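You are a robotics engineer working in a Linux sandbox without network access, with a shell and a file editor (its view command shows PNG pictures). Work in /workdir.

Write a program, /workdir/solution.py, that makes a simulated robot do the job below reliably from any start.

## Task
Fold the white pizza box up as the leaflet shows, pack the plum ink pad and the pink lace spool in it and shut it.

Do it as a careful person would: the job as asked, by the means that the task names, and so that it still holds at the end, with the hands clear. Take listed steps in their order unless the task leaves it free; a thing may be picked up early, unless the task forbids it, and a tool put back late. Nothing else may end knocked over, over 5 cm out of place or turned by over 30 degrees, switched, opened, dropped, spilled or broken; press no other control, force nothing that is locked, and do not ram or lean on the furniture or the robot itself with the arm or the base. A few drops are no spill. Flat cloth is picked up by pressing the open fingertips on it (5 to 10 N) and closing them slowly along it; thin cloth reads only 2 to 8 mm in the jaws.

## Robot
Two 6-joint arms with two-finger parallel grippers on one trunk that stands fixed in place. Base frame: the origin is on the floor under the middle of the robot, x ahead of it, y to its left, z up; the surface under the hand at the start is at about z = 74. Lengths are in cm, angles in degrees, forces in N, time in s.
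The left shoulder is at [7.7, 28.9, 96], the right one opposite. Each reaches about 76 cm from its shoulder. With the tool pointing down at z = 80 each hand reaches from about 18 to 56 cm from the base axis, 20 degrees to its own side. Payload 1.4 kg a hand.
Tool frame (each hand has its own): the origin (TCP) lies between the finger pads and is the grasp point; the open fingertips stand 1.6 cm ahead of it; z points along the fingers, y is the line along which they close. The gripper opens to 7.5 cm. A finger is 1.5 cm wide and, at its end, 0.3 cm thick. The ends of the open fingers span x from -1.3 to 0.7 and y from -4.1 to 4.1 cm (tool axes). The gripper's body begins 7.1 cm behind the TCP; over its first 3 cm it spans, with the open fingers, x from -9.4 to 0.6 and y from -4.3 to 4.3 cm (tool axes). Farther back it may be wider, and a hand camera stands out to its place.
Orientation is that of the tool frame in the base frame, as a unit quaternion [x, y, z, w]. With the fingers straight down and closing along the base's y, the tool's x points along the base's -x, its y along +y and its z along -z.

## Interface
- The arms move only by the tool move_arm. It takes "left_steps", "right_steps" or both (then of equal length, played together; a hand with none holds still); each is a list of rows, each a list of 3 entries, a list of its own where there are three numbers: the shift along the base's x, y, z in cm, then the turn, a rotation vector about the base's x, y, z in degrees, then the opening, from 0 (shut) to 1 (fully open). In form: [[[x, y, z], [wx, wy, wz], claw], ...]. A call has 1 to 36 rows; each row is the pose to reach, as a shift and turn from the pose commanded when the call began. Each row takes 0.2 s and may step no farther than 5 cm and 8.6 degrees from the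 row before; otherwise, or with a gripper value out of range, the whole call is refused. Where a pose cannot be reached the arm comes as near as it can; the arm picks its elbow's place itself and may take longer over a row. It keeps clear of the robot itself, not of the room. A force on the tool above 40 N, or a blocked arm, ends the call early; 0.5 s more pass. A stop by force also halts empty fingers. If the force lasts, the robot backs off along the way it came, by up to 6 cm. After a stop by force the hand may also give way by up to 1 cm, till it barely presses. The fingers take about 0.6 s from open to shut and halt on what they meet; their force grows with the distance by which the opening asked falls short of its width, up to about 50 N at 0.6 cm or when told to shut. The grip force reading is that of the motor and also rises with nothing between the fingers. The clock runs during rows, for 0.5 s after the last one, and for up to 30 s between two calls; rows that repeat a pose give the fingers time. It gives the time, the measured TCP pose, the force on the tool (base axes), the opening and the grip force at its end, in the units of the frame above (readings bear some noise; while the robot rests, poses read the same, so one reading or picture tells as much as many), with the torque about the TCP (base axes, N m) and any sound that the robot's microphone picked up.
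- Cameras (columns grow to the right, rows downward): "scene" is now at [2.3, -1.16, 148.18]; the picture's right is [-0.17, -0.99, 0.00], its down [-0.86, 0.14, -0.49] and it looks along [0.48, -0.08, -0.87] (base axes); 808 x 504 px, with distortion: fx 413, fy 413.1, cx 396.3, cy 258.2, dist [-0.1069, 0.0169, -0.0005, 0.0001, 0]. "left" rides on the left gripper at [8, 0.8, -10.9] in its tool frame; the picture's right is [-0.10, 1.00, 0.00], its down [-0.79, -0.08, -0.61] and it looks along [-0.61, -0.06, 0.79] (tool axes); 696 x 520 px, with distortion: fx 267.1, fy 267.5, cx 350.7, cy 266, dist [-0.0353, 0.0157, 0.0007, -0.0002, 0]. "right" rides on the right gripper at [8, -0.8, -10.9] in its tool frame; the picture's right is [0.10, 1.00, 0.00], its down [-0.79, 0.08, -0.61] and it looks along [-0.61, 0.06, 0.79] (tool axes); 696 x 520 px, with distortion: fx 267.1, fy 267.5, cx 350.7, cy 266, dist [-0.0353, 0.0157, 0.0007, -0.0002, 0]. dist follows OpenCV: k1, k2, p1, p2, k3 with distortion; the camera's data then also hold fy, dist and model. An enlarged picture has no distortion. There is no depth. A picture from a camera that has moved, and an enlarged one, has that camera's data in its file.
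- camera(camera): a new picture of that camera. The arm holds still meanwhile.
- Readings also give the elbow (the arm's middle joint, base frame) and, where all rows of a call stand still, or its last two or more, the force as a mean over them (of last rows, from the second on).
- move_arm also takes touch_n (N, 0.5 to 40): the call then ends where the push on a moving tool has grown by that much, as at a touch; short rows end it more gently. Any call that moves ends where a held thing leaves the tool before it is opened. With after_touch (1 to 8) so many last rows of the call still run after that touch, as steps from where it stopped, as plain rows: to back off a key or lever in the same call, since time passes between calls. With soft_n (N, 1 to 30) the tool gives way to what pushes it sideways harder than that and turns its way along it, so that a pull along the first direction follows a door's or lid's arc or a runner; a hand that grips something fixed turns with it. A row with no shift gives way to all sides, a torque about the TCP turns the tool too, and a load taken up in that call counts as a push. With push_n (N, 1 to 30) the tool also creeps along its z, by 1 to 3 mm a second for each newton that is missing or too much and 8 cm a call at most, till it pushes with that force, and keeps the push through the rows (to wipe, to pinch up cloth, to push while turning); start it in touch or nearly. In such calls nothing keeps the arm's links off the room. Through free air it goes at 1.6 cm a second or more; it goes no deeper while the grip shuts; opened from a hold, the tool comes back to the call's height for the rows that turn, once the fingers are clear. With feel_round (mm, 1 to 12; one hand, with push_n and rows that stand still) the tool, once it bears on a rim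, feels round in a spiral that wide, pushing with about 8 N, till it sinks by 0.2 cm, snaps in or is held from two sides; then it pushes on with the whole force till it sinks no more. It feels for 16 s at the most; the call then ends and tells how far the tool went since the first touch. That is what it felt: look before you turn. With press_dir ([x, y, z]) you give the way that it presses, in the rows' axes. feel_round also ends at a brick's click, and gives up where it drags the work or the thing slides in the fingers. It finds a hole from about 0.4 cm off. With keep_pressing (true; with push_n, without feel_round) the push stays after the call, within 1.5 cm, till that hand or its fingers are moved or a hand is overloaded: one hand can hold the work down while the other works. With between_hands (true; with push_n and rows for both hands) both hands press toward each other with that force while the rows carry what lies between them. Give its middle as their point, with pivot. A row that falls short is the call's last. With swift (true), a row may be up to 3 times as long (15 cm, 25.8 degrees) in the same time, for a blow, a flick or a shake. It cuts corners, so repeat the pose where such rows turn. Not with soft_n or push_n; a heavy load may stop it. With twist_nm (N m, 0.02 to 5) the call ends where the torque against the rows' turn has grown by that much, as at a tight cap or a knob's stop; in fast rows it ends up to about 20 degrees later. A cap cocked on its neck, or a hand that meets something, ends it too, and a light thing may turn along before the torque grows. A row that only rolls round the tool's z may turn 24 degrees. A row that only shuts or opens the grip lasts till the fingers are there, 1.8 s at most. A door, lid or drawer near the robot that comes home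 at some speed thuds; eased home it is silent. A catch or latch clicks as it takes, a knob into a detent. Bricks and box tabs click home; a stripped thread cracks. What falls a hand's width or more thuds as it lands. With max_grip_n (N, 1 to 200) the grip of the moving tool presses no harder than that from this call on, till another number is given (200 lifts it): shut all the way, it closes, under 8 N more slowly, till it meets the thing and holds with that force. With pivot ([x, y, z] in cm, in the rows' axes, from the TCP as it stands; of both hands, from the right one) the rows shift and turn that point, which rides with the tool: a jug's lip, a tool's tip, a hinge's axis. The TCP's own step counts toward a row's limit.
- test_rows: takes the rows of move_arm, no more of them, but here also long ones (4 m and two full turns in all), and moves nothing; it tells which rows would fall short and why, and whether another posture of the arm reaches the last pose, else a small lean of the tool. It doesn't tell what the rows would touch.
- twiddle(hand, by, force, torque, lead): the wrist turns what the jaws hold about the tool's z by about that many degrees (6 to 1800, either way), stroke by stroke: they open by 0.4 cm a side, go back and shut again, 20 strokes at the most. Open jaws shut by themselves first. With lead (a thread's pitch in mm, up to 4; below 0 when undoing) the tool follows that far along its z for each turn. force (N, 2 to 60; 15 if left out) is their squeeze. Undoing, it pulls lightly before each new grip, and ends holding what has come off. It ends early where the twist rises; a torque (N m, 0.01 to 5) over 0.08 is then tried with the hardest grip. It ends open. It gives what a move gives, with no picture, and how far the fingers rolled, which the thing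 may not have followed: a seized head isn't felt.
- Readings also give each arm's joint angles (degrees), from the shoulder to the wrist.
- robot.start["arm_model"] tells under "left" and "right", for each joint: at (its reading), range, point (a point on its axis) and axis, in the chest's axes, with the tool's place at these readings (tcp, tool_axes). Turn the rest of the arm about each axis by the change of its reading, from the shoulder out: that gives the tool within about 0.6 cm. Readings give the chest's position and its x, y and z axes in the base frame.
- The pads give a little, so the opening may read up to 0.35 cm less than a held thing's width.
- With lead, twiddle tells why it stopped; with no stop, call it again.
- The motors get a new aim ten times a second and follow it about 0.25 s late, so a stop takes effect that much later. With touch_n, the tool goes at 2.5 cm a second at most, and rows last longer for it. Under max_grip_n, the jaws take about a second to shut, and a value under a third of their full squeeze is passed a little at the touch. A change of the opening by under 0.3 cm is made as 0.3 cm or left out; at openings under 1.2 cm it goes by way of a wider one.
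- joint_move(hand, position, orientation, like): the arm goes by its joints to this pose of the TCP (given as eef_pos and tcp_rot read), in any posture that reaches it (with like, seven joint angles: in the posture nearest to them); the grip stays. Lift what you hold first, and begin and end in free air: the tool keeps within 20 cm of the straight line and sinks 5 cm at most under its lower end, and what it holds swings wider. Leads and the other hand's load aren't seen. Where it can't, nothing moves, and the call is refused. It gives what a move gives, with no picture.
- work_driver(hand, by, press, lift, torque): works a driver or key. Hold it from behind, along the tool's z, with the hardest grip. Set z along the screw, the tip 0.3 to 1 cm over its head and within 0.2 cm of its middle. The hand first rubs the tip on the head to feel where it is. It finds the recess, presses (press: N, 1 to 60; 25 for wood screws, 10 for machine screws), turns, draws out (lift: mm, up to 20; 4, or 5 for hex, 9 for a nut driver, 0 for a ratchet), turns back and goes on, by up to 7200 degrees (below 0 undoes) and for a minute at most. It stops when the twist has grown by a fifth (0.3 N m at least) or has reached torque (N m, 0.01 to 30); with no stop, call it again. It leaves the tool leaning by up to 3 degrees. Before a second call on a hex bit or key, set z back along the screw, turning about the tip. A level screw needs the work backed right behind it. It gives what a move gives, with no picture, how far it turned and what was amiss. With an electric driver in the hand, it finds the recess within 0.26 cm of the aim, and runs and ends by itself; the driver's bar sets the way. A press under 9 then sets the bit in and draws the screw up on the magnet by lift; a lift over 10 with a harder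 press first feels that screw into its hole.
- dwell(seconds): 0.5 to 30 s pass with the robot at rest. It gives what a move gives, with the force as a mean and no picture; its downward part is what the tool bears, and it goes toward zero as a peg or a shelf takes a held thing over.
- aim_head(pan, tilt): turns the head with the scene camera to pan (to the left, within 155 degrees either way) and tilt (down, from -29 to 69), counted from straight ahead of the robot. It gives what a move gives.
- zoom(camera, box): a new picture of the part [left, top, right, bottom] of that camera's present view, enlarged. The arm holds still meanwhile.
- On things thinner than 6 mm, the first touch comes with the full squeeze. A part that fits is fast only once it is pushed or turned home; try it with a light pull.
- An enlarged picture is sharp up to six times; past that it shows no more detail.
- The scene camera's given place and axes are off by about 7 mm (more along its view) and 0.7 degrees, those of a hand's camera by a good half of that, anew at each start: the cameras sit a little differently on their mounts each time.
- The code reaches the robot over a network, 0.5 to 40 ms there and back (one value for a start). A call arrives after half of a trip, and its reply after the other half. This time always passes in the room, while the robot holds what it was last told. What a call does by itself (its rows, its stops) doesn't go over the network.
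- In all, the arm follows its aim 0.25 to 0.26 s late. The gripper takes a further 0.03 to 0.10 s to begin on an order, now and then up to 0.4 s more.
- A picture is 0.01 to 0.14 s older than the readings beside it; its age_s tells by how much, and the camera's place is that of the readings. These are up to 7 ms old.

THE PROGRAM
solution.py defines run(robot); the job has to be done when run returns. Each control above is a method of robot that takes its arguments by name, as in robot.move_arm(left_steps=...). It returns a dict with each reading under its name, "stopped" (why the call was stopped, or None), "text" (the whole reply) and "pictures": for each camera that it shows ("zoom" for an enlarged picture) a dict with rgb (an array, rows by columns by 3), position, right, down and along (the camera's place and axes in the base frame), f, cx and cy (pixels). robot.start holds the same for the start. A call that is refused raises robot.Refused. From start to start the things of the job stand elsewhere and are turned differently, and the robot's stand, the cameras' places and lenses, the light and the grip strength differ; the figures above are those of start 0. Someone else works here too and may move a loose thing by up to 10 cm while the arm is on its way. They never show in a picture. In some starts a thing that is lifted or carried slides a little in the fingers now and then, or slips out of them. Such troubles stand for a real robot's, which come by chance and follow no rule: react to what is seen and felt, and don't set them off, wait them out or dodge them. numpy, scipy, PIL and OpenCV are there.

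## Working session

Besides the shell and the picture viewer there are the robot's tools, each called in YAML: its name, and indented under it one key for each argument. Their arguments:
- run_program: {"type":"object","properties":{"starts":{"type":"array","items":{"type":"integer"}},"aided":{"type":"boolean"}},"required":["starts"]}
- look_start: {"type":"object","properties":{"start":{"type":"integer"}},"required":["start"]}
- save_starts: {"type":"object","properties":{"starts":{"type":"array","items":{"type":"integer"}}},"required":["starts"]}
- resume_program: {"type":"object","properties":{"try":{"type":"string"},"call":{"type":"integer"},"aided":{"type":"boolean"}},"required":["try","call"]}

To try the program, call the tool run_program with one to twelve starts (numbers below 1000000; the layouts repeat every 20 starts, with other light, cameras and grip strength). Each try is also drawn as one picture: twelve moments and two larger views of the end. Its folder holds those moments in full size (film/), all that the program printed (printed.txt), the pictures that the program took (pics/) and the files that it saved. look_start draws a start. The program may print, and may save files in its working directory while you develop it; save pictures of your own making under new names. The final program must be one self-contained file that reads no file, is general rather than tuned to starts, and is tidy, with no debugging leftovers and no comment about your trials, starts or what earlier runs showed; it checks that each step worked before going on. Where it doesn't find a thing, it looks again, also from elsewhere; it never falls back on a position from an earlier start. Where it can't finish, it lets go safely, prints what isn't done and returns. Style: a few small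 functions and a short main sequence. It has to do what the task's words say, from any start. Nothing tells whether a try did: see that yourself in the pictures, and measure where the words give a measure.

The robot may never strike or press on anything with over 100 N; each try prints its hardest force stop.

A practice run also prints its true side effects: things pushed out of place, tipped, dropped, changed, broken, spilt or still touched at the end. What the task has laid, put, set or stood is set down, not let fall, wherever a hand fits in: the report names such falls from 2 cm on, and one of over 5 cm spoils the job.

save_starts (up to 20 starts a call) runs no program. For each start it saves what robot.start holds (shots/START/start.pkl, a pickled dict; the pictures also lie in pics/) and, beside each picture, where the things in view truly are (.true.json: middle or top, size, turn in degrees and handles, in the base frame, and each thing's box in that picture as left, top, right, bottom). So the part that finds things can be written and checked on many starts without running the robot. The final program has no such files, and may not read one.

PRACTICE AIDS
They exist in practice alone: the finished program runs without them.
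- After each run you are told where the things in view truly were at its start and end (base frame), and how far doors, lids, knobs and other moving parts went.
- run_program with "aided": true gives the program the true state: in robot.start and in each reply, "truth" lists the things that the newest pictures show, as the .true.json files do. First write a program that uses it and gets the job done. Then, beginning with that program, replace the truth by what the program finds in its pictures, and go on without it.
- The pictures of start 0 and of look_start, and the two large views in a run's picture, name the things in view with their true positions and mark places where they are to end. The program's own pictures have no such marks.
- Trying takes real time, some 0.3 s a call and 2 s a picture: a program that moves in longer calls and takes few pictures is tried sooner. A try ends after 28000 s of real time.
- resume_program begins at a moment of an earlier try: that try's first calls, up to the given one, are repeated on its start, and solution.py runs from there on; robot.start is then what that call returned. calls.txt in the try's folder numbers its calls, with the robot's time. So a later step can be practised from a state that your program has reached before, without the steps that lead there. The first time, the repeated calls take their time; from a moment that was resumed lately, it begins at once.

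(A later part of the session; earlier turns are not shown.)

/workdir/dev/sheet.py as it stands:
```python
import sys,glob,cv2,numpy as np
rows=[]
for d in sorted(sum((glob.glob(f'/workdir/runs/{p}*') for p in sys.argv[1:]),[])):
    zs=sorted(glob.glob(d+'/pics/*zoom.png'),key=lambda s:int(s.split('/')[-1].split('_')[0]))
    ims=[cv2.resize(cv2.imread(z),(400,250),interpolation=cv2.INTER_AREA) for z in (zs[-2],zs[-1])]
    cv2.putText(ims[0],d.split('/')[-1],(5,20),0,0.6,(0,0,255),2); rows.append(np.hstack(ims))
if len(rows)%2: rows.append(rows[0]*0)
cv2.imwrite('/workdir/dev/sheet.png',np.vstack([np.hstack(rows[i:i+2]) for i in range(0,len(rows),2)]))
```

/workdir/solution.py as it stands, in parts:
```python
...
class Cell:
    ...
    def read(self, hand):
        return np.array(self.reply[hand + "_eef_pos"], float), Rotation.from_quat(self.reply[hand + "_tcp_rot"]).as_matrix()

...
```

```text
truly, parts that move: white pizza box front wall turns from 90 (shut) to 0 (open) degrees: -0 at the start, -1.6 to 91.4 on the way, 89.5 at the end; white pizza box wall top turns from 90 (shut) to 0 (open) degrees: -0 at the start, -0.1 to 97.1 on the way, 89.2 at the end; white pizza box inner wall turns from 90 (shut) to 0 (open) degrees: 0 at the start, 0 to 110.5 on the way, 90.9 at the end; white pizza box left front ear turns from 90 (shut) to 0 (open) degrees: -0 at the start, -73.6 to 152.5 on the way, 89.6 at the end; white pizza box right front ear turns from 90 (shut) to 0 (open) degrees: -0 at the start, -65.5 to 152.5 on the way, 89.6 at the end; white pizza box left side turns from 90 (shut) to 0 (open) degrees: 0 at the start, 0 to 159.3 on the way, 91.5 at the end; white pizza box right side turns from 90 (shut) to 0 (open) degrees: 0 at the start, 0 to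 156.7 on the way, 91.5 at the end; white pizza box back wall turns from 90 (shut) to 0 (open) degrees: -0 at the start, -1.5 to 90.5 on the way, 87.6 at the end

start 9007: the program ran to its end; ended at 1098 s after 431 calls; force stops 0; side effects: none; picture: runs/138_start9007/film.png
truly, at the start (base frame, cm): white pizza box middle [38.0, 9.7, 74.1], turned -169.0 degrees; plum ink pad middle [40.6, 36.3, 74.8], turned -80.0 degrees; white pizza box inside top [38.0, 9.6, 74.3], turned -169.0 degrees; pink lace spool middle [37.5, -29.3, 74.9], turned -93.0 degrees; white pizza box right back ear middle [29.1, -2.4, 74.1], turned to 0.0 degrees (shut 90.0, open 0.0); white pizza box right lid wing middle [32.1, -12.2, 74.1], turned to 0.0 degrees (shut 90.0, open 0.0); white pizza box right side middle [27.2, 7.6, 74.1], turned to 0.0 degrees (shut 90.0, open 0.0); white pizza box back wall middle [40.0, -0.4, 74.1], turned to -0.0 degrees (shut 90.0, open 0.0); white pizza box inner wall middle [35.0, 25.2, 74.1], turned to 0.0 degrees (shut 90.0, open 0.0); white pizza box wall top middle [35.5, 22.6, 74.1], turned to -0.0 degrees (shut 90.0, open 0.0); white pizza box front wall middle [36.0, 19.9, 74.1], turned to -0.0 degrees (shut 90.0, open 0.0); white pizza box lid middle [41.9, -10.0, 74.1], turned to 0.0 degrees (shut 90.0, open 0.0); white pizza box right front ear middle [25.2, 17.9, 74.1], turned to -0.0 degrees (shut 90.0, open 0.0); white pizza box left front ear middle [46.9, 22.2, 74.1], turned to -0.0 degrees (shut 90.0, open 0.0); white pizza box lid flap middle [43.7, -19.2, 74.1], turned to 0.0 degrees (shut 90.0, open 0.0); white pizza box left back ear middle [50.8, 1.8, 74.1], turned to 0.0 degrees (shut 90.0, open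 0.0)
truly, at the end (base frame, cm): white pizza box middle [42.0, 8.5, 74.1], turned -175.0 degrees; plum ink pad middle [44.4, 11.2, 75.1], turned -85.0 degrees; white pizza box wall top middle [41.4, 16.1, 79.0], turned to 88.2 degrees (shut 90.0, open 0.0); white pizza box front wall middle [41.4, 16.4, 76.6], turned to 89.4 degrees (shut 90.0, open 0.0); white pizza box inner wall middle [41.5, 15.7, 76.6], turned to 90.9 degrees (shut 90.0, open 0.0); white pizza box lid flap middle [41.5, 15.3, 76.3], turned to 84.7 degrees (shut 90.0, open 0.0); pink t-shirt middle [56.5, 55.7, 76.2], its own corners (two of the hem, then the upper outer ends) [[58.8, 50.7, 74.3], [55.9, 56.1, 74.2], [62.7, 59.0, 74.1], [45.0, 51.3, 74.1]], the middle of its top edge [53.0, 60.3, 74.2], 22% lying open; white pizza box right side middle [33.5, 7.8, 76.6], turned to 91.2 degrees (shut 90.0, open 0.0); white pizza box right lid wing middle [34.0, 7.4, 76.8], turned to 91.9 degrees (shut 90.0, open 0.0); white pizza box lid middle [42.1, 7.8, 78.6], turned to 95.0 degrees (shut 90.0, open 0.0); white pizza box left side middle [50.6, 9.2, 76.6], turned to 91.2 degrees (shut 90.0, open 0.0); white pizza box left lid wing middle [50.2, 8.7, 76.8], turned to 91.9 degrees (shut 90.0, open 0.0)
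truly, parts that move: white pizza box right back ear turns from 90 (shut) to 0 (open) degrees: 0 at the start, -68.2 to 152.8 on the way, 90.1 at the end; white pizza box right lid wing turns from 90 (shut) to 0 (open) degrees: 0 at the start, 0 to 154.5 on the way, 91.9 at the end; white pizza box right side turns from 90 (shut) to 0 (open) degrees: 0 at the start, 0 to 157.6 on the way, 91.2 at the end; white pizza box back wall turns from 90 (shut) to 0 (open) degrees: -0 at the start, -1.7 to 90.6 on the way, 87.6 at the end; white pizza box inner wall turns from 90 (shut) to 0 (open) degrees: 0 at the start, 0 to 108.4 on the way, 90.9 at the end; white pizza box wall top turns from 90 (shut) to 0 (open) degrees: -0 at the start, -0.1 to 93.4 on the way, 88.2 at the end; white pizza box front wall turns from 90 (shut) to 0 (open) degrees: -0 at the start, -1.4 to 91.4 on the way, 89.4 at the end; white pizza box lid turns from 90 (shut) to 0 (open) degrees: 0 at the start, -0.3 to 95 on the way, 95 at the end
Broke off an attempt to pack the plum ink pad: the plum ink pad is not in the fingers

start 9008: the program ran to its end; ended at 1249 s after 489 calls; force stops 0; side effects: none; picture: runs/138_start9008/film.png
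truly, at the start (base frame, cm): white pizza box middle [46.8, 3.1, 74.1], turned 160.0 degrees; plum ink pad middle [40.2, 26.7, 74.8], turned -59.0 degrees; white pizza box inside top [46.7, 3.0, 74.3], turned 160.0 degrees; pink lace spool middle [42.3, -35.1, 74.9], turned -94.0 degrees; white pizza box right lid wing middle [30.4, -12.6, 74.1], turned to 0.0 degrees (shut 90.0, open 0.0); white pizza box right back ear middle [32.9, -2.7, 74.1], turned to 0.0 degrees (shut 90.0, open 0.0); white pizza box lid middle [39.9, -15.8, 74.1], turned to 0.0 degrees (shut 90.0, open 0.0); white pizza box back wall middle [43.2, -6.6, 74.1], turned to -0.0 degrees (shut 90.0, open 0.0); white pizza box lid flap middle [36.7, -24.6, 74.1], turned to 0.0 degrees (shut 90.0, open 0.0); white pizza box right side middle [36.4, 6.9, 74.1], turned to 0.0 degrees (shut 90.0, open 0.0); white pizza box left lid wing middle [49.2, -19.5, 74.1], turned to 0.0 degrees (shut 90.0, open 0.0); white pizza box left back ear middle [53.6, -10.3, 74.1], turned to 0.0 degrees (shut 90.0, open 0.0); white pizza box left side middle [57.2, -0.6, 74.1], turned to 0.0 degrees (shut 90.0, open 0.0); white pizza box right front ear middle [40.0, 16.8, 74.1], turned to -0.0 degrees (shut 90.0, open 0.0); white pizza box front wall middle [50.3, 12.8, 74.1], turned to -0.0 degrees (shut 90.0, open 0.0); white pizza box wall top middle [51.2, 15.4, 74.1], turned to -0.0 degrees (shut 90.0, open 0.0)
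truly, at the end (base frame, cm): white pizza box middle [42.6, 5.7, 74.1], turned -179.0 degrees; plum ink pad middle [45.2, 8.0, 75.1], turned -89.0 degrees; white pizza box wall top middle [42.4, 13.3, 79.0], turned to 87.9 degrees (shut 90.0, open 0.0); white pizza box front wall middle [42.4, 13.7, 76.6], turned to 89.4 degrees (shut 90.0, open 0.0); white pizza box inner wall middle [42.4, 13.0, 76.6], turned to 91.3 degrees (shut 90.0, open 0.0); white pizza box lid flap middle [42.4, 12.5, 76.3], turned to 84.7 degrees (shut 90.0, open 0.0); pink t-shirt middle [61.5, 50.7, 76.2], its own corners (two of the hem, then the upper outer ends) [[63.8, 45.7, 74.3], [60.9, 51.1, 74.2], [67.7, 54.0, 74.1], [50.0, 46.3, 74.1]], the middle of its top edge [58.0, 55.3, 74.2], 22% lying open; white pizza box right side middle [34.0, 5.6, 76.6], turned to 91.3 degrees (shut 90.0, open 0.0); white pizza box right lid wing middle [34.4, 5.1, 76.8], turned to 91.9 degrees (shut 90.0, open 0.0); white pizza box lid middle [42.6, 5.0, 78.6], turned to 95.0 degrees (shut 90.0, open 0.0)
truly, parts that move: white pizza box right lid wing turns from 90 (shut) to 0 (open) degrees: 0 at the start, 0 to 154.2 on the way, 91.9 at the end; white pizza box right back ear turns from 90 (shut) to 0 (open) degrees: 0 at the start, -66.1 to 152 on the way, 90.1 at the end; white pizza box lid turns from 90 (shut) to 0 (open) degrees: 0 at the start, -2.1 to 95 on the way, 95 at the end; white pizza box back wall turns from 90 (shut) to 0 (open) degrees: -0 at the start, -0.9 to 90.6 on the way, 87.5 at the end; white pizza box lid flap turns from 90 (shut) to 0 (open) degrees: 0 at the start, -8.3 to 110.9 on the way, 84.7 at the end; white pizza box right side turns from 90 (shut) to 0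 (open) degrees: 0 at the start, 0 to 156.9 on the way, 91.3 at the end; white pizza box left lid wing turns from 90 (shut) to 0 (open) degrees: 0 at the start, 0 to 154.5 on the way, 92.1 at the end; white pizza box left back ear turns from 90 (shut) to 0 (open) degrees: 0 at the start, -74.2 to 152.2 on the way, 90.1 at the end

start 9009: the program ran to its end; ended at 1106 s after 429 calls; force stops 0; side effects: none; picture: runs/138_start9009/film.png
truly, at the start (base frame, cm): white pizza box middle [36.6, -6.5, 74.1], turned 176.0 degrees; plum ink pad middle [40.8, 20.9, 74.8], turned -128.0 degrees; white pizza box inside top [36.6, -6.6, 74.3], turned 176.0 degrees; pink lace spool middle [47.3, -43.4, 74.9], turned -82.0 degrees; white pizza box right front ear middle [26.4, 4.8, 74.1], turned to -0.0 degrees (shut 90.0, open 0.0); white pizza box right side middle [25.6, -5.6, 74.1], turned to 0.0 degrees (shut 90.0, open 0.0); white pizza box front wall middle [37.4, 3.8, 74.1], turned to -0.0 degrees (shut 90.0, open 0.0); white pizza box wall top middle [37.6, 6.6, 74.1], turned to -0.0 degrees (shut 90.0, open 0.0); white pizza box inner wall middle [37.8, 9.2, 74.1], turned to 0.0 degrees (shut 90.0, open 0.0); white pizza box right back ear middle [24.8, -15.9, 74.1], turned to 0.0 degrees (shut 90.0, open 0.0); white pizza box lid flap middle [34.4, -35.9, 74.1], turned to 0.0 degrees (shut 90.0, open 0.0); white pizza box left front ear middle [48.4, 3.2, 74.1], turned to -0.0 degrees (shut 90.0, open 0.0); white pizza box back wall middle [35.8, -16.8, 74.1], turned to -0.0 degrees (shut 90.0, open 0.0); white pizza box left side middle [47.6, -7.3, 74.1], turned to 0.0 degrees (shut 90.0, open 0.0); white pizza box left back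 ear middle [46.9, -17.5, 74.1], turned to 0.0 degrees (shut 90.0, open 0.0); white pizza box right lid wing middle [25.1, -26.1, 74.1], turned to 0.0 degrees (shut 90.0, open 0.0)
truly, at the end (base frame, cm): white pizza box middle [42.7, 6.3, 74.1], turned -178.0 degrees; plum ink pad middle [45.1, 8.5, 75.1], turned 92.0 degrees; white pizza box wall top middle [42.5, 13.9, 79.0], turned to 88.6 degrees (shut 90.0, open 0.0); white pizza box front wall middle [42.5, 14.2, 76.6], turned to 89.4 degrees (shut 90.0, open 0.0); white pizza box inner wall middle [42.5, 13.5, 76.6], turned to 90.5 degrees (shut 90.0, open 0.0); white pizza box lid flap middle [42.5, 13.1, 76.3], turned to 84.7 degrees (shut 90.0, open 0.0); pink t-shirt middle [61.5, 45.7, 76.2], its own corners (two of the hem, then the upper outer ends) [[63.8, 40.6, 74.3], [60.9, 46.1, 74.2], [67.7, 48.9, 74.1], [50.0, 41.3, 74.1]], the middle of its top edge [58.0, 50.2, 74.2], 22% lying open; white pizza box right side middle [34.1, 6.1, 76.6], turned to 90.3 degrees (shut 90.0, open 0.0); white pizza box right lid wing middle [34.6, 5.6, 76.8], turned to 92.6 degrees (shut 90.0, open 0.0); white pizza box lid middle [42.7, 5.6, 78.6], turned to 95.0 degrees (shut 90.0, open 0.0)
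truly, parts that move: white pizza box right front ear turns from 90 (shut) to 0 (open) degrees: -0 at the start, -45.9 to 152.5 on the way, 89.6 at the end; white pizza box right side turns from 90 (shut) to 0 (open) degrees: 0 at the start, 0 to 150.9 on the way, 90.3 at the end; white pizza box front wall turns from 90 (shut) to 0 (open) degrees: -0 at the start, -1 to 91.4 on the way, 89.4 at the end; white pizza box wall top turns from 90 (shut) to 0 (open) degrees: -0 at the start, -0.1 to 90.5 on the way, 88.6 at the end; white pizza box inner wall turns from 90 (shut) to 0 (open) degrees: 0 at the start, 0 to 109 on the way, 90.5 at the end; white pizza box right back ear turns from 90 (shut) to 0 (open) degrees: 0 at the start, -45.9 to 151.9 on the way, 90.1 at the end; white pizza box lid flap turns from 90 (shut) to 0 (open) degrees: 0 at the start, -9.6 to 111 on the way, 84.7 at the end; white pizza box left front ear turns from 90 (shut) to 0 (open) degrees: -0 at the start, -75 to 152.2 on the way, 89.6 at the end

start 9011: the program ran to its end; ended at 1251 s after 493 calls; force stops 0; side effects: none; picture: runs/138_start9011/film.png
truly, at the start (base frame, cm): white pizza box middle [42.2, 14.0, 74.1], turned 170.0 degrees; plum ink pad middle [40.7, 41.0, 74.8], turned -79.0 degrees; white pizza box inside top [42.2, 13.8, 74.3], turned 170.0 degrees; pink lace spool middle [40.3, -29.6, 74.9], turned -73.0 degrees; white pizza box right lid wing middle [28.8, -4.4, 74.1], turned to 0.0 degrees (shut 90.0, open 0.0); white pizza box lid middle [38.7, -5.8, 74.1], turned to 0.0 degrees (shut 90.0, open 0.0); white pizza box right back ear middle [29.6, 5.8, 74.1], turned to 0.0 degrees (shut 90.0, open 0.0); white pizza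 box lid flap middle [37.0, -15.0, 74.1], turned to 0.0 degrees (shut 90.0, open 0.0); white pizza box right front ear middle [33.2, 26.3, 74.1], turned to -0.0 degrees (shut 90.0, open 0.0); white pizza box back wall middle [40.4, 3.8, 74.1], turned to -0.0 degrees (shut 90.0, open 0.0); white pizza box right side middle [31.3, 15.9, 74.1], turned to 0.0 degrees (shut 90.0, open 0.0); white pizza box front wall middle [44.1, 24.2, 74.1], turned to -0.0 degrees (shut 90.0, open 0.0); white pizza box wall top middle [44.5, 26.9, 74.1], turned to -0.0 degrees (shut 90.0, open 0.0); white pizza box left lid wing middle [48.5, -7.9, 74.1], turned to 0.0 degrees (shut 90.0, open 0.0); white pizza box inner wall middle [45.0, 29.5, 74.1], turned to 0.0 degrees (shut 90.0, open 0.0); white pizza box left back ear middle [51.3, 1.9, 74.1], turned to 0.0 degrees (shut 90.0, open 0.0)
truly, at the end (base frame, cm): white pizza box middle [43.5, 7.9, 74.1], turned -175.0 degrees; plum ink pad middle [45.8, 10.4, 75.1], turned -85.0 degrees; white pizza box wall top middle [42.8, 15.5, 79.0], turned to 88.3 degrees (shut 90.0, open 0.0); white pizza box front wall middle [42.8, 15.8, 76.6], turned to 89.4 degrees (shut 90.0, open 0.0); white pizza box inner wall middle [42.8, 15.1, 76.6], turned to 90.8 degrees (shut 90.0, open 0.0); white pizza box lid flap middle [42.9, 14.6, 76.3], turned to 84.7 degrees (shut 90.0, open 0.0); white pizza box right side middle [34.8, 7.2, 76.6], turned to 90.3 degrees (shut 90.0, open 0.0); white pizza box right lid wing middle [35.4, 6.7, 76.8], turned to 92.3 degrees (shut 90.0, open 0.0); white pizza box lid middle [43.5, 7.2, 78.6], turned to 95.0 degrees (shut 90.0, open 0.0); pink t-shirt middle [61.5, 60.7, 76.2], its own corners (two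 of the hem, then the upper outer ends) [[63.8, 55.7, 74.3], [60.9, 61.1, 74.2], [67.7, 64.0, 74.1], [50.0, 56.3, 74.1]], the middle of its top edge [58.0, 65.3, 74.2], 22% lying open; white pizza box left side middle [52.0, 8.6, 76.6], turned to 90.7 degrees (shut 90.0, open 0.0); white pizza box left lid wing middle [51.6, 8.1, 76.8], turned to 91.4 degrees (shut 90.0, open 0.0)
truly, parts that move: white pizza box right lid wing turns from 90 (shut) to 0 (open) degrees: 0 at the start, 0 to 155.4 on the way, 92.3 at the end; white pizza box lid turns from 90 (shut) to 0 (open) degrees: 0 at the start, -1.1 to 95 on the way, 95 at the end; white pizza box right back ear turns from 90 (shut) to 0 (open) degrees: 0 at the start, -48.6 to 151.9 on the way, 90 at the end; white pizza box lid flap turns from 90 (shut) to 0 (open) degrees: 0 at the start, -8.2 to 104 on the way, 84.7 at the end; white pizza box right front ear turns from 90 (shut) to 0 (open) degrees: -0 at the start, -48.6 to 152.3 on the way, 89.6 at the end; white pizza box back wall turns from 90 (shut) to 0 (open) degrees: -0 at the start, -1.3 to 90.5 on the way, 87.5 at the end; white pizza box right side turns from 90 (shut) to 0 (open) degrees: 0 at the start, 0 to 151.7 on the way, 90.3 at the end; white pizza box front wall turns from 90 (shut) to 0 (open) degrees: -0 at the start, -1 to 91.6 on the way, 89.4 at the end

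start 9014: the program ran to its end; ended at 1197 s after 473 calls; force stops 0; side effects: none; picture: runs/138_start9014/film.png
truly, at the start (base frame, cm): white pizza box middle [27.3, 3.4, 74.1], turned -162.0 degrees; plum ink pad middle [31.9, 35.3, 74.8], turned -51.0 degrees; white pizza box inside top [27.4, 3.2, 74.3], turned -162.0 degrees; pink lace spool middle [35.6, -35.8, 74.9], turned -87.0 degrees; white pizza box lid middle [33.5, -15.7, 74.1], turned to 0.0 degrees (shut 90.0, open 0.0); white pizza box left lid wing middle [43.2, -12.9, 74.1], turned to 0.0 degrees (shut 90.0, open 0.0); white pizza box lid flap middle [36.4, -24.6, 74.1], turned to 0.0 degrees (shut 90.0, open 0.0); white pizza box back wall middle [30.5, -6.4, 74.1], turned to -0.0 degrees (shut 90.0, open 0.0); white pizza box left front ear middle [34.6, 16.8, 74.1], turned to -0.0 degrees (shut 90.0, open 0.0); white pizza box right lid wing middle [24.1, -19.1, 74.1], turned to 0.0 degrees (shut 90.0, open 0.0); white pizza box left back ear middle [41.0, -2.9, 74.1], turned to 0.0 degrees (shut 90.0, open 0.0); white pizza box wall top middle [23.3, 15.8, 74.1], turned to -0.0 degrees (shut 90.0, open 0.0); white pizza box inner wall middle [22.4, 18.4, 74.1], turned to 0.0 degrees (shut 90.0, open 0.0); white pizza box front wall middle [24.1, 13.2, 74.1], turned to -0.0 degrees (shut 90.0, open 0.0); white pizza box left side middle [37.8, 6.8, 74.1], turned to 0.0 degrees (shut 90.0, open 0.0); white pizza box right back ear middle [20.0, -9.8, 74.1], turned to 0.0 degrees (shut 90.0, open 0.0)
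truly, at the end (base frame, cm): white pizza box middle [42.1, 7.2, 74.1], turned -179.0 degrees; plum ink pad middle [44.6, 9.6, 75.1], turned -89.0 degrees; pink t-shirt middle [51.5, 55.7, 76.2], its own corners (two of the hem, then the upper outer ends) [[53.8, 50.6, 74.3], [50.9, 56.1, 74.2], [57.7, 58.9, 74.1], [40.0, 51.3, 74.1]], the middle of its top edge [48.0, 60.2, 74.2], 22% lying open; white pizza box wall top middle [41.9, 14.8, 79.0], turned to 88.2 degrees (shut 90.0, open 0.0); white pizza box front wall middle [41.9, 15.2, 76.6], turned to 89.4 degrees (shut 90.0, open 0.0); white pizza box inner wall middle [41.9, 14.4, 76.6], turned to 91.1 degrees (shut 90.0, open 0.0); white pizza box lid flap middle [41.9, 14.0, 76.3], turned to 84.5 degrees (shut 90.0, open 0.0); white pizza box right side middle [33.5, 7.1, 76.6], turned to 91.1 degrees (shut 90.0, open 0.0); white pizza box right lid wing middle [33.9, 6.6, 76.8], turned to 92.5 degrees (shut 90.0, open 0.0); white pizza box lid middle [42.1, 6.5, 78.6], turned to 95.0 degrees (shut 90.0, open 0.0)
truly, parts that move: white pizza box lid turns from 90 (shut) to 0 (open) degrees: 0 at the start, -0.4 to 95 on the way, 95 at the end; white pizza box left lid wing turns from 90 (shut) to 0 (open) degrees: 0 at the start, -1.1 to 154.4 on the way, 91.9 at the end; white pizza box lid flap turns from 90 (shut) to 0 (open) degrees: 0 at the start, -10 to 103.3 on the way, 84.5 at the end; white pizza box back wall turns from 90 (shut) to 0 (open) degrees: -0 at the start, -1.3 to 90.6 on the way, 87.6 at the end; white pizza box left front ear turns from 90 (shut) to 0 (open) degrees: -0 at the start, -72.9 to 152.3 on the way, 89.6 at the end; white pizza box right lid wing turns from 90 (shut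) to 0 (open) degrees: 0 at the start, 0 to 155.4 on the way, 92.5 at the end; white pizza box left back ear turns from 90 (shut) to 0 (open) degrees: 0 at the start, -72.9 to 152.5 on the way, 89.5 at the end; white pizza box wall top turns from 90 (shut) to 0 (open) degrees: -0 at the start, -0.1 to 89.8 on the way, 88.2 at the end

start 9017: the program ran to its end; ended at 1143 s after 440 calls; force stops 0; side effects: none; picture: runs/138_start9017/film.png
truly, at the start (base frame, cm): white pizza box middle [36.2, 5.1, 74.1], turned 178.0 degrees; plum ink pad middle [47.3, 34.3, 74.8], turned -69.0 degrees; white pizza box inside top [36.2, 4.9, 74.3], turned 178.0 degrees; pink lace spool middle [47.8, -30.7, 74.9], turned -83.0 degrees; white pizza box back wall middle [35.8, -5.2, 74.1], turned to -0.0 degrees (shut 90.0, open 0.0); white pizza box lid middle [35.5, -15.0, 74.1], turned to 0.0 degrees (shut 90.0, open 0.0); white pizza box right lid wing middle [25.4, -14.9, 74.1], turned to 0.0 degrees (shut 90.0, open 0.0); white pizza box right back ear middle [24.8, -4.8, 74.1], turned to 0.0 degrees (shut 90.0, open 0.0); white pizza box left lid wing middle [45.5, -15.7, 74.1], turned to 0.0 degrees (shut 90.0, open 0.0); white pizza box lid flap middle [35.1, -24.3, 74.1], turned to 0.0 degrees (shut 90.0, open 0.0); white pizza box left back ear middle [46.9, -5.6, 74.1], turned to 0.0 degrees (shut 90.0, open 0.0); white pizza box right side middle [25.1, 5.5, 74.1], turned to 0.0 degrees (shut 90.0, open 0.0); white pizza box left side middle [47.3, 4.7, 74.1], turned to 0.0 degrees (shut 90.0, open 0.0); white pizza box front wall middle [36.6, 15.4, 74.1], turned to -0.0 degrees (shut 90.0, open 0.0); white pizza box right front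 ear middle [25.5, 16.0, 74.1], turned to -0.0 degrees (shut 90.0, open 0.0); white pizza box wall top middle [36.7, 18.2, 74.1], turned to -0.0 degrees (shut 90.0, open 0.0)
truly, at the end (base frame, cm): white pizza box middle [43.3, 6.4, 74.1], turned -178.0 degrees; plum ink pad middle [45.7, 8.7, 75.1], turned 92.0 degrees; white pizza box wall top middle [43.1, 14.0, 79.0], turned to 88.8 degrees (shut 90.0, open 0.0); white pizza box front wall middle [43.1, 14.3, 76.6], turned to 89.4 degrees (shut 90.0, open 0.0); white pizza box inner wall middle [43.1, 13.6, 76.6], turned to 90.5 degrees (shut 90.0, open 0.0); white pizza box lid flap middle [43.1, 13.1, 76.3], turned to 84.5 degrees (shut 90.0, open 0.0); pink t-shirt middle [61.5, 55.7, 76.2], its own corners (two of the hem, then the upper outer ends) [[63.8, 50.7, 74.3], [60.9, 56.1, 74.2], [67.7, 59.0, 74.1], [50.0, 51.3, 74.1]], the middle of its top edge [58.0, 60.3, 74.2], 22% lying open; white pizza box right side middle [34.7, 6.1, 76.6], turned to 91.0 degrees (shut 90.0, open 0.0); white pizza box right lid wing middle [35.2, 5.7, 76.8], turned to 92.8 degrees (shut 90.0, open 0.0); white pizza box lid middle [43.3, 5.7, 78.6], turned to 95.0 degrees (shut 90.0, open 0.0)
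truly, parts that move: white pizza box back wall turns from 90 (shut) to 0 (open) degrees: -0 at the start, -1.3 to 90.5 on the way, 87.6 at the end; white pizza box lid turns from 90 (shut) to 0 (open) degrees: 0 at the start, -0.4 to 95 on the way, 95 at the end; white pizza box right lid wing turns from 90 (shut) to 0 (open) degrees: 0 at the start, 0 to 155.7 on the way, 92.8 at the end; white pizza box right back ear turns from 90 (shut) to 0 (open) degrees: 0 at the start, -51.9 to 151.9 on the way, 90.1 at the end; white pizza box left lid wing turns from 90 (shut) to 0 (open) degrees: 0 at the start, 0 to 154 on the way, 91.8 at the end; white pizza box lid flap turns from 90 (shut) to 0 (open) degrees: 0 at the start, -9.6 to 107.9 on the way, 84.5 at the end; white pizza box left back ear turns from 90 (shut) to 0 (open) degrees: 0 at the start, -73.1 to 152.6 on the way, 90.1 at the end; white pizza box right side turns from 90 (shut) to 0 (open) degrees: 0 at the start, 0 to 152.6 on the way, 91 at the end

start 9015: the program ran to its end; ended at 1118 s after 434 calls; force stops 0; side effects: none; picture: runs/138_start9015/film.png
truly, at the start (base frame, cm): white pizza box middle [26.8, 3.4, 74.1], turned -161.0 degrees; plum ink pad middle [32.6, 37.9, 74.8], turned -57.0 degrees; white pizza box inside top [26.9, 3.3, 74.3], turned -161.0 degrees; pink lace spool middle [37.7, -35.1, 74.9], turned -106.0 degrees; white pizza box lid middle [33.3, -15.6, 74.1], turned to 0.0 degrees (shut 90.0, open 0.0); white pizza box back wall middle [30.2, -6.3, 74.1], turned to -0.0 degrees (shut 90.0, open 0.0); white pizza box left front ear middle [33.9, 16.9, 74.1], turned to -0.0 degrees (shut 90.0, open 0.0); white pizza box right lid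 wing middle [23.9, -19.2, 74.1], turned to 0.0 degrees (shut 90.0, open 0.0); white pizza box front wall middle [23.5, 13.2, 74.1], turned to -0.0 degrees (shut 90.0, open 0.0); white pizza box wall top middle [22.6, 15.8, 74.1], turned to -0.0 degrees (shut 90.0, open 0.0); white pizza box right back ear middle [19.7, -9.9, 74.1], turned to 0.0 degrees (shut 90.0, open 0.0); white pizza box left lid wing middle [42.9, -12.7, 74.1], turned to 0.0 degrees (shut 90.0, open 0.0); white pizza box left side middle [37.3, 7.0, 74.1], turned to 0.0 degrees (shut 90.0, open 0.0); white pizza box inner wall middle [21.7, 18.3, 74.1], turned to 0.0 degrees (shut 90.0, open 0.0); white pizza box left back ear middle [40.6, -2.7, 74.1], turned to 0.0 degrees (shut 90.0, open 0.0); white pizza box lid flap middle [36.4, -24.5, 74.1], turned to 0.0 degrees (shut 90.0, open 0.0)
truly, at the end (base frame, cm): white pizza box middle [42.7, 6.3, 74.1], turned -179.0 degrees; plum ink pad middle [45.4, 8.4, 75.1], turned -89.0 degrees; pink lace spool middle [40.2, 2.3, 75.2], turned -105.0 degrees; pink t-shirt middle [51.5, 55.7, 76.2], its own corners (two of the hem, then the upper outer ends) [[53.8, 50.6, 74.3], [50.9, 56.1, 74.2], [57.7, 58.9, 74.1], [40.0, 51.3, 74.1]], the middle of its top edge [48.0, 60.2, 74.2], 22% lying open; white pizza box wall top middle [42.6, 13.9, 79.0], turned to 88.2 degrees (shut 90.0, open 0.0); white pizza box front wall middle [42.6, 14.3, 76.6], turned to 89.4 degrees (shut 90.0, open 0.0); white pizza box inner wall middle [42.6, 13.6, 76.6], turned to 91.1 degrees (shut 90.0, open 0.0); white pizza box lid flap middle [42.7, 13.1, 76.3], turned to 84.6 degrees (shut 90.0, open 0.0); white pizza box right side middle [34.2, 6.2, 76.6], turned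 to 91.3 degrees (shut 90.0, open 0.0); white pizza box right lid wing middle [34.6, 5.7, 76.8], turned to 92.0 degrees (shut 90.0, open 0.0); white pizza box lid middle [42.8, 5.6, 78.6], turned to 95.0 degrees (shut 90.0, open 0.0)
truly, parts that move: white pizza box lid turns from 90 (shut) to 0 (open) degrees: 0 at the start, -0.5 to 95 on the way, 95 at the end; white pizza box back wall turns from 90 (shut) to 0 (open) degrees: -0 at the start, -1.3 to 90.6 on the way, 87.6 at the end; white pizza box left front ear turns from 90 (shut) to 0 (open) degrees: -0 at the start, -72 to 152.5 on the way, 89.6 at the end; white pizza box right lid wing turns from 90 (shut) to 0 (open) degrees: 0 at the start, 0 to 154.5 on the way, 92 at the end; white pizza box front wall turns from 90 (shut) to 0 (open) degrees: -0 at the start, -1.7 to 91.4 on the way, 89.4 at the end; white pizza box wall top turns from 90 (shut) to 0 (open) degrees: -0 at the start, -0.1 to 93.3 on the way, 88.2 at the end; white pizza box right back ear turns from 90 (shut) to 0 (open) degrees: 0 at the start, -63.1 to 152.3 on the way, 90.1 at the end; white pizza box left lid wing turns from 90 (shut) to 0 (open) degrees: 0 at the start, 0 to 153.7 on the way, 91.5 at the end

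start 9001: the program ran to its end; ended at 1444 s after 563 calls; force stops 0; side effects: none; picture: runs/138_start9001/film.png
truly, at the start (base frame, cm): white pizza box middle [31.8, -0.9, 74.1], turned -158.0 degrees; plum ink pad middle [32.3, 28.0, 74.8], turned -97.0 degrees; white pizza box inside top [31.9, -1.1, 74.3], turned -158.0 degrees; pink lace spool middle [35.2, -39.3, 74.9], turned -55.0 degrees; white pizza box wall top middle [27.0, 11.2, 74.1], turned to -0.0 degrees (shut 90.0, open 0.0); white pizza box inner wall middle [25.9, 13.7, 74.1], turned to 0.0 degrees (shut 90.0, open 0.0); white pizza box front wall middle [28.0, 8.6, 74.1], turned to -0.0 degrees (shut 90.0, open 0.0); white pizza box left front ear middle [38.2, 12.9, 74.1], turned to -0.0 degrees (shut 90.0, open 0.0); white pizza box left side middle [42.1, 3.2, 74.1], turned to 0.0 degrees (shut 90.0, open 0.0); white pizza box right front ear middle [17.6, 4.7, 74.1], turned to -0.0 degrees (shut 90.0, open 0.0); white pizza box right back ear middle [25.4, -14.6, 74.1], turned to 0.0 degrees (shut 90.0, open 0.0); white pizza box back wall middle [35.7, -10.5, 74.1], turned to -0.0 degrees (shut 90.0, open 0.0); white pizza box right lid wing middle [30.1, -23.7, 74.1], turned to 0.0 degrees (shut 90.0, open 0.0); white pizza box lid middle [39.3, -19.6, 74.1], turned to 0.0 degrees (shut 90.0, open 0.0); white pizza box right side middle [21.5, -5.1, 74.1], turned to 0.0 degrees (shut 90.0, open 0.0); white pizza box lid flap middle [42.8, -28.3, 74.1], turned to 0.0 degrees (shut 90.0, open 0.0)
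truly, at the end (base frame, cm): white pizza box middle [38.6, 2.6, 74.1], turned -174.0 degrees; plum ink pad middle [41.1, 5.0, 75.1], turned -84.0 degrees; white pizza box inside top [38.6, 2.4, 74.3], turned -174.0 degrees; pink t-shirt middle [51.5, 45.7, 76.2], its own corners (two of the hem, then the upper outer ends) [[53.8, 40.6, 74.3], [50.9, 46.1, 74.2], [57.7, 48.9, 74.1], [40.0, 41.3, 74.1]], the middle of its top edge [48.0, 50.2, 74.2], 22% lying open; white pizza box wall top middle [37.9, 10.2, 79.0], turned to 86.1 degrees (shut 90.0, open 0.0); white pizza box front wall middle [37.8, 10.5, 76.6], turned to 89.4 degrees (shut 90.0, open 0.0); white pizza box inner wall middle [37.9, 9.8, 76.6], turned to 93.1 degrees (shut 90.0, open 0.0); white pizza box lid flap middle [38.0, 9.3, 76.3], turned to 84.7 degrees (shut 90.0, open 0.0); white pizza box back wall middle [39.4, -5.4, 76.6], turned to 87.6 degrees (shut 90.0, open 0.0); white pizza box lid middle [38.7, 1.9, 78.6], turned to 95.0 degrees (shut 90.0, open 0.0); white pizza box right side middle [30.1, 1.8, 76.6], turned to 91.6 degrees (shut 90.0, open 0.0); white pizza box right lid wing middle [30.6, 1.3, 76.8], turned to 92.3 degrees (shut 90.0, open 0.0)
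truly, parts that move: white pizza box wall top turns from 90 (shut) to 0 (open) degrees: -0 at the start, -0.1 to 89.5 on the way, 86.1 at the end; white pizza box inner wall turns from 90 (shut) to 0 (open) degrees: 0 at the start, 0 to 113.1 on the way, 93.1 at the end; white pizza box front wall turns from 90 (shut) to 0 (open) degrees: -0 at the start, -1.2 to 91.4 on the way, 89.4 at the end; white pizza box left front ear turns from 90 (shut) to 0 (open) degrees: -0 at the start, -72.6 to 152.6 on the way, 89.6 at the end; white pizza box left side turns from 90 (shut) to 0 (open) degrees: 0 at the start, 0 to 158.9 on the way, 91.6 at the end; white pizza box right front ear turns from 90 (shut) to 0 (open) degrees: -0 at the start, -70.9 to 152.6 on the way, 89.6 at the end; white pizza box right back ear turns from 90 (shut) to 0 (open) degrees: 0 at the start, -70.8 to 152.1 on the way, 89.5 at the end; white pizza box back wall turns from 90 (shut) to 0 (open) degrees: -0 at the start, -1.5 to 90.6 on the way, 87.6 at the end
Broke off an attempt to stand the near side up: out of reach, approached as far as the arm can: row 25 (row 25: the arm would meet the robot's body; short by 0.9 cm and 0.0 degrees)

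start 9010: the program ran to its end; ended at 1480 s after 598 calls; force stops 0; side effects: none; picture: runs/138_start9010/film.png
truly, at the start (base frame, cm): white pizza box middle [28.1, 0.2, 74.1], turned -177.0 degrees; plum ink pad middle [35.9, 26.4, 74.8], turned -66.0 degrees; white pizza box inside top [28.1, 0.0, 74.3], turned -177.0 degrees; pink lace spool middle [32.1, -37.6, 74.9], turned -82.0 degrees; white pizza box back wall middle [28.7, -10.1, 74.1], turned to -0.0 degrees (shut 90.0, open 0.0); white pizza box front wall middle [27.6, 10.5, 74.1], turned to -0.0 degrees (shut 90.0, open 0.0); white pizza box lid middle [29.2, -19.9, 74.1], turned to 0.0 degrees (shut 90.0, open 0.0); white pizza box wall top middle [27.4, 13.2, 74.1], turned to -0.0 degrees (shut 90.0, open 0.0); white pizza box left back ear middle [39.7, -9.5, 74.1], turned to 0.0 degrees (shut 90.0, open 0.0); white pizza box inner wall middle [27.3, 15.9, 74.1], turned to 0.0 degrees (shut 90.0, open 0.0); white pizza box right front ear middle [16.5, 10.1, 74.1], turned to -0.0 degrees (shut 90.0, open 0.0); white pizza box left lid wing middle [39.2, -19.7, 74.1], turned to 0.0 degrees (shut 90.0, open 0.0); white pizza box right back ear middle [17.6, -10.7, 74.1], turned to 0.0 degrees (shut 90.0, open 0.0); white pizza box right side middle [17.1, -0.4, 74.1], turned to 0.0 degrees (shut 90.0, open 0.0); white pizza box left front ear middle [38.6, 11.2, 74.1], turned to -0.0 degrees (shut 90.0, open 0.0); white pizza box right lid wing middle [19.2, -20.8, 74.1], turned to 0.0 degrees (shut 90.0, open 0.0)
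truly, at the end (base frame, cm): white pizza box middle [39.2, 5.2, 74.1], turned -174.0 degrees; plum ink pad middle [41.5, 7.6, 75.1], turned -84.0 degrees; white pizza box inside top [39.2, 5.0, 74.3], turned -174.0 degrees; pink t-shirt middle [51.5, 50.7, 76.2], its own corners (two of the hem, then the upper outer ends) [[53.8, 45.7, 74.3], [50.9, 51.1, 74.2], [57.7, 54.0, 74.1], [40.0, 46.3, 74.1]], the middle of its top edge [48.0, 55.3, 74.2], 22% lying open; white pizza box wall top middle [38.4, 12.7, 79.0], turned to 85.5 degrees (shut 90.0, open 0.0); white pizza box front wall middle [38.4, 13.1, 76.6], turned to 89.4 degrees (shut 90.0, open 0.0); white pizza box inner wall middle [38.5, 12.4, 76.6], turned to 93.6 degrees (shut 90.0, open 0.0); white pizza box lid flap middle [38.5, 11.9, 76.3], turned to 84.7 degrees (shut 90.0, open 0.0); white pizza box lid middle [39.2, 4.5, 78.6], turned to 95.0 degrees (shut 90.0, open 0.0); white pizza box right side middle [30.6, 4.3, 76.6], turned to 91.4 degrees (shut 90.0, open 0.0); white pizza box right lid wing middle [31.1, 3.9, 76.8], turned to 92.0 degrees (shut 90.0, open 0.0); white pizza box left side middle [47.7, 6.0, 76.6], turned to 91.4 degrees (shut 90.0, open 0.0); white pizza box left lid wing middle [47.3, 5.5, 76.8], turned to 91.7 degrees (shut 90.0, open 0.0)
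truly, parts that move: white pizza box back wall turns from 90 (shut) to 0 (open) degrees: -0 at the start, -0.6 to 90.6 on the way, 87.6 at the end; white pizza box front wall turns from 90 (shut) to 0 (open) degrees: -0 at the start, -0.6 to 91.5 on the way, 89.4 at the end; white pizza box lid turns from 90 (shut) to 0 (open) degrees: 0 at the start, -0.6 to 95 on the way, 95 at the end; white pizza box wall top turns from 90 (shut) to 0 (open) degrees: -0 at the start, -0.1 to 89.7 on the way, 85.5 at the end; white pizza box left back ear turns from 90 (shut) to 0 (open) degrees: 0 at the start, -73.2 to 152.3 on the way, 90 at the end; white pizza box inner wall turns from 90 (shut) to 0 (open) degrees: 0 at the start, 0 to 108.3 on the way, 93.6 at the end; white pizza box right front ear turns from 90 (shut) to 0 (open) degrees: -0 at the start, -70 to 153 on the way, 89.6 at the end; white pizza box left lid wing turns from 90 (shut) to 0 (open) degrees: 0 at the start, 0 to 153.9 on the way, 91.7 at the end
Broke off an attempt to fold the near wing in: out of reach, approached as far as the arm can: row 19 (row 19: joint 6 at its end (1 is at the shoulder); short by 0.4 cm and 2.0 degrees)
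```

```bash
cd /workdir && sed -i 's/for z in (zs\[-2\],zs\[-1\])/for z in (zs[-3],zs[-1])/' dev/sheet.py && python3 dev/sheet.py 138
```

```text
(no output)
```

View /workdir/dev/sheet.png

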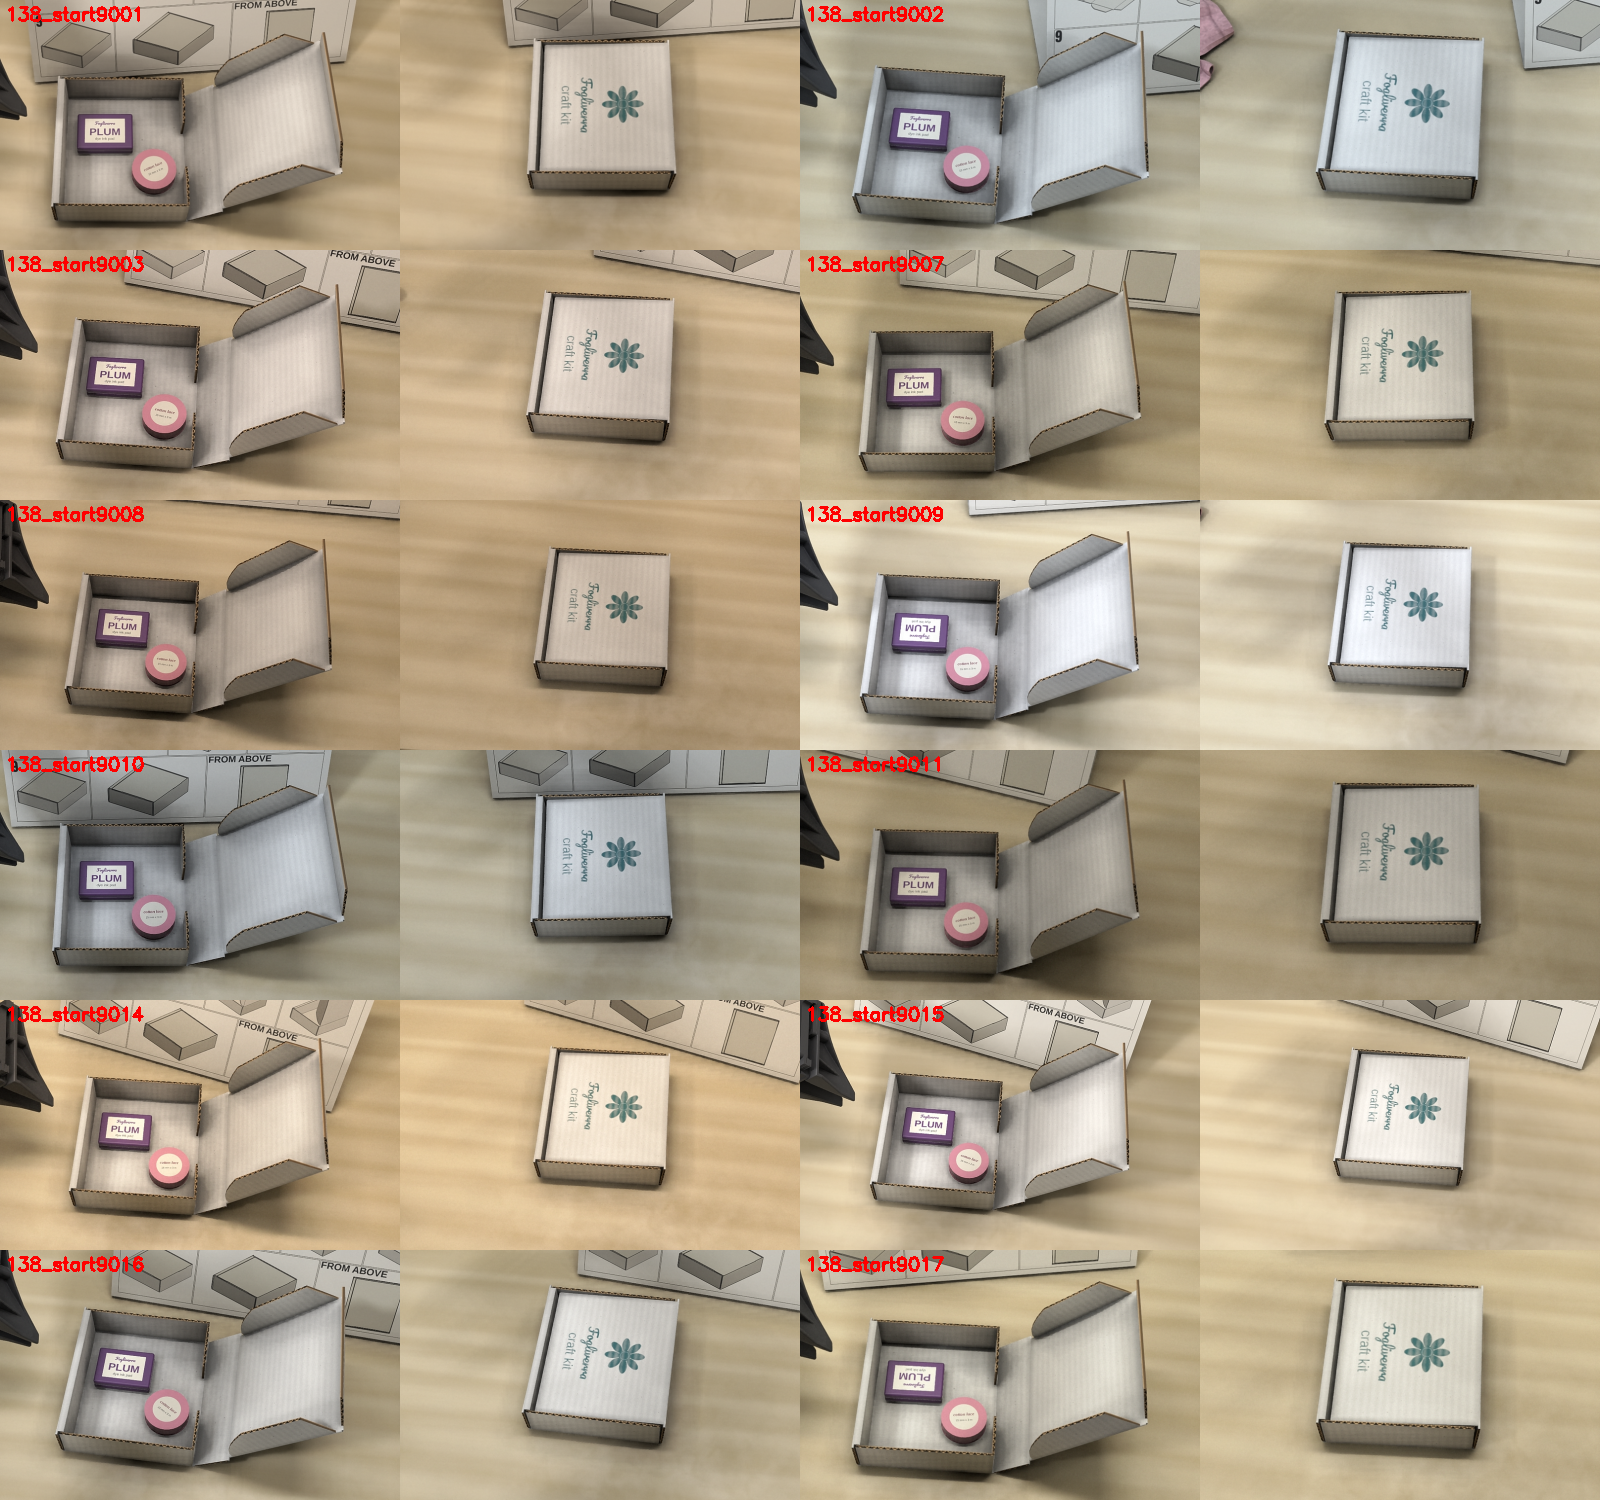

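```bash
cd /workdir && sed -n '30,110p' runs/138_start9002/calls.txt | awk '{printf "%s:%s:%s ", $1,$2,$4} END {print ""}'; grep -n "pickle\|open(\|DBG\|truth\|TODO\|print(" solution.py; grep -n "#" solution.py | cut -c1-20,60-220 | head -40; awk '{ if (length($0)>m) m=length($0) } END {print m, NR}' solution.py; python3 - <<'E'
import ast,re
src=open('/workdir/solution.py').read(); t=ast.parse(src)
names=[n.name for n in ast.walk(t) if isinstance(n,(ast.FunctionDef,ast.ClassDef))]+[x.id for n in t.body if isinstance(n,ast.Assign) for tt in n.targets for x in ast.walk(tt) if isinstance(x,ast.Name)]+[a.asname or a.name for n in t.body if isinstance(n,(ast.Import,ast.ImportFrom)) for a in n.names]
print([n for n in set(names) if len(re.findall(r'\b'+n+r'\b',src))<2])
print(sorted(((n.end_lineno-n.lineno+1,n.name) for n in ast.walk(t) if isinstance(n,ast.FunctionDef)),reverse=True)[:8])
E
```

```text
30:43.0:move_arm 31:43.0:camera 32:47.0:move_arm 33:47.0:camera 34:50.8:move_arm 35:50.8:camera 36:56.6:move_arm 37:57.5:zoom 38:61.8:move_arm 39:61.8:camera 40:64.0:move_arm 41:64.0:camera 42:66.7:move_arm 43:66.7:camera 44:69.7:move_arm 45:69.7:camera 46:72.8:move_arm 47:72.8:camera 48:75.2:move_arm 49:75.2:camera 50:77.6:move_arm 51:77.6:camera 52:80.9:move_arm 53:80.9:camera 54:83.8:move_arm 55:83.8:camera 56:85.8:move_arm 57:85.8:camera 58:89.3:move_arm 59:89.3:camera 60:92.1:move_arm 61:92.1:camera 62:95.5:move_arm 63:95.5:camera 64:98.9:move_arm 65:98.9:camera 66:104.2:move_arm 67:105.1:zoom 68:106.3:zoom 69:106.4:zoom 70:110.6:move_arm 71:110.6:camera 72:112.7:move_arm 73:116.2:move_arm 74:124.0:move_arm 75:124.9:move_arm 76:125.8:move_arm 77:127.1:move_arm 78:129.3:move_arm 79:133.2:move_arm 80:133.2:zoom 81:133.4:zoom 82:142.5:move_arm 83:142.5:zoom 84:144.6:move_arm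 85:145.7:move_arm 86:146.6:move_arm 87:147.5:move_arm 88:148.5:move_arm 89:149.6:move_arm 90:150.5:move_arm 91:156.8:move_arm 92:158.2:move_arm 93:161.5:move_arm 94:161.5:zoom 95:167.8:move_arm 96:167.8:zoom 97:170.5:move_arm 98:173.0:move_arm 99:178.3:move_arm 100:179.6:move_arm 101:180.6:move_arm 102:181.5:move_arm 103:182.4:move_arm 104:183.3:move_arm 105:185.3:move_arm 106:187.4:move_arm 107:191.8:move_arm 108:195.2:dwell 109:196.4:move_arm 110:198.8:move_arm 
1617:    print(f"Broke off an attempt to {what}: {why}")
1722:        print(f"Not done: {step}, and what comes after it.")
29:# ------------------------- geometry
107:# ------------------------- the arms
114:BENT = 42       with the elbow straighter, its friction reads as a great force
116:TIP = np.array([a fingertip's corner on the camera's side
117:HEEL = np.array(its other corner
118:PALM = np.array(the edge of the plate that the fingers stand on
119:SERVO = np.arrayN m / rad; this give shows in the readings
120:FLEX = np.array(N m / rad; this give does not
123:# Spheres (frametool's, the wrist's and the forearm's.
131:TRUNK_CORNER = nx and z of the trunk's front top edge
258:# ------------------------- seeing
457:    trust = np.ame in free])    # the far side looks much the same at 15 and at 50 degrees
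458:    gains = {1: edge_evidence(cam) * (faces != 0)}   # steep faces take on the table's colour
556:# ------------------------- the robot and what it knows
854:# ------------------------- getting to know the room and the arms
856:# Poses of the ld y from its middle, height, azimuth, lean, tilt.
894:    tall = solid what is tall hides the table far behind it
933:# ------------------------- the tray
1038:    for _ in rallow the arc blindly
1050:    if cell.angpassed over it, so it may lie lower than it looks
1062:    reach, asidands out backward is drawn in by the closing fingers
1114:    clear = celABLE + 0.25 - 0.05 * attempt    # pushed along on the table, the fingertip would jam
1137:    for _ in raened, the wall shoves the ears in and jams on them
1145:    with suppreends a press; working the jaws under it lets the creases give
1153:            gapse 0.3    # squeeze harder if the tabs stick on the floor short of their slots
1184:    if shortest about a fingertip that stands still, so this is only the first half of a detour
1199:# ------------------------- the lid
1209:    depth = 1.3clear of what is packed
1389:    if cell.angen, and was looked for too far from where it is
1393:# ------------------------- the items
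1396:LANE = ((-16.5,ast the lid
1518:        w = bel 30), (4.8, 2))) + 1.3 + GRIP_HEIGHT    # higher near the trunk
1528:    lean = math)    # kept, so that the item stays level
1566:# ------------------------- the job
1681:        if is_pnd cell.in_hand is not item:    # what slipped in is set down anew
1710:    for item incond may have upset the first
162 1722
[]
[(63, 'shut'), (43, 'roll_front'), (33, 'fit_box'), (32, 'fit_flat'), (29, 'drag'), (27, 'cut_pattern'), (25, 'raise_side'), (23, 'raise_back')]
```

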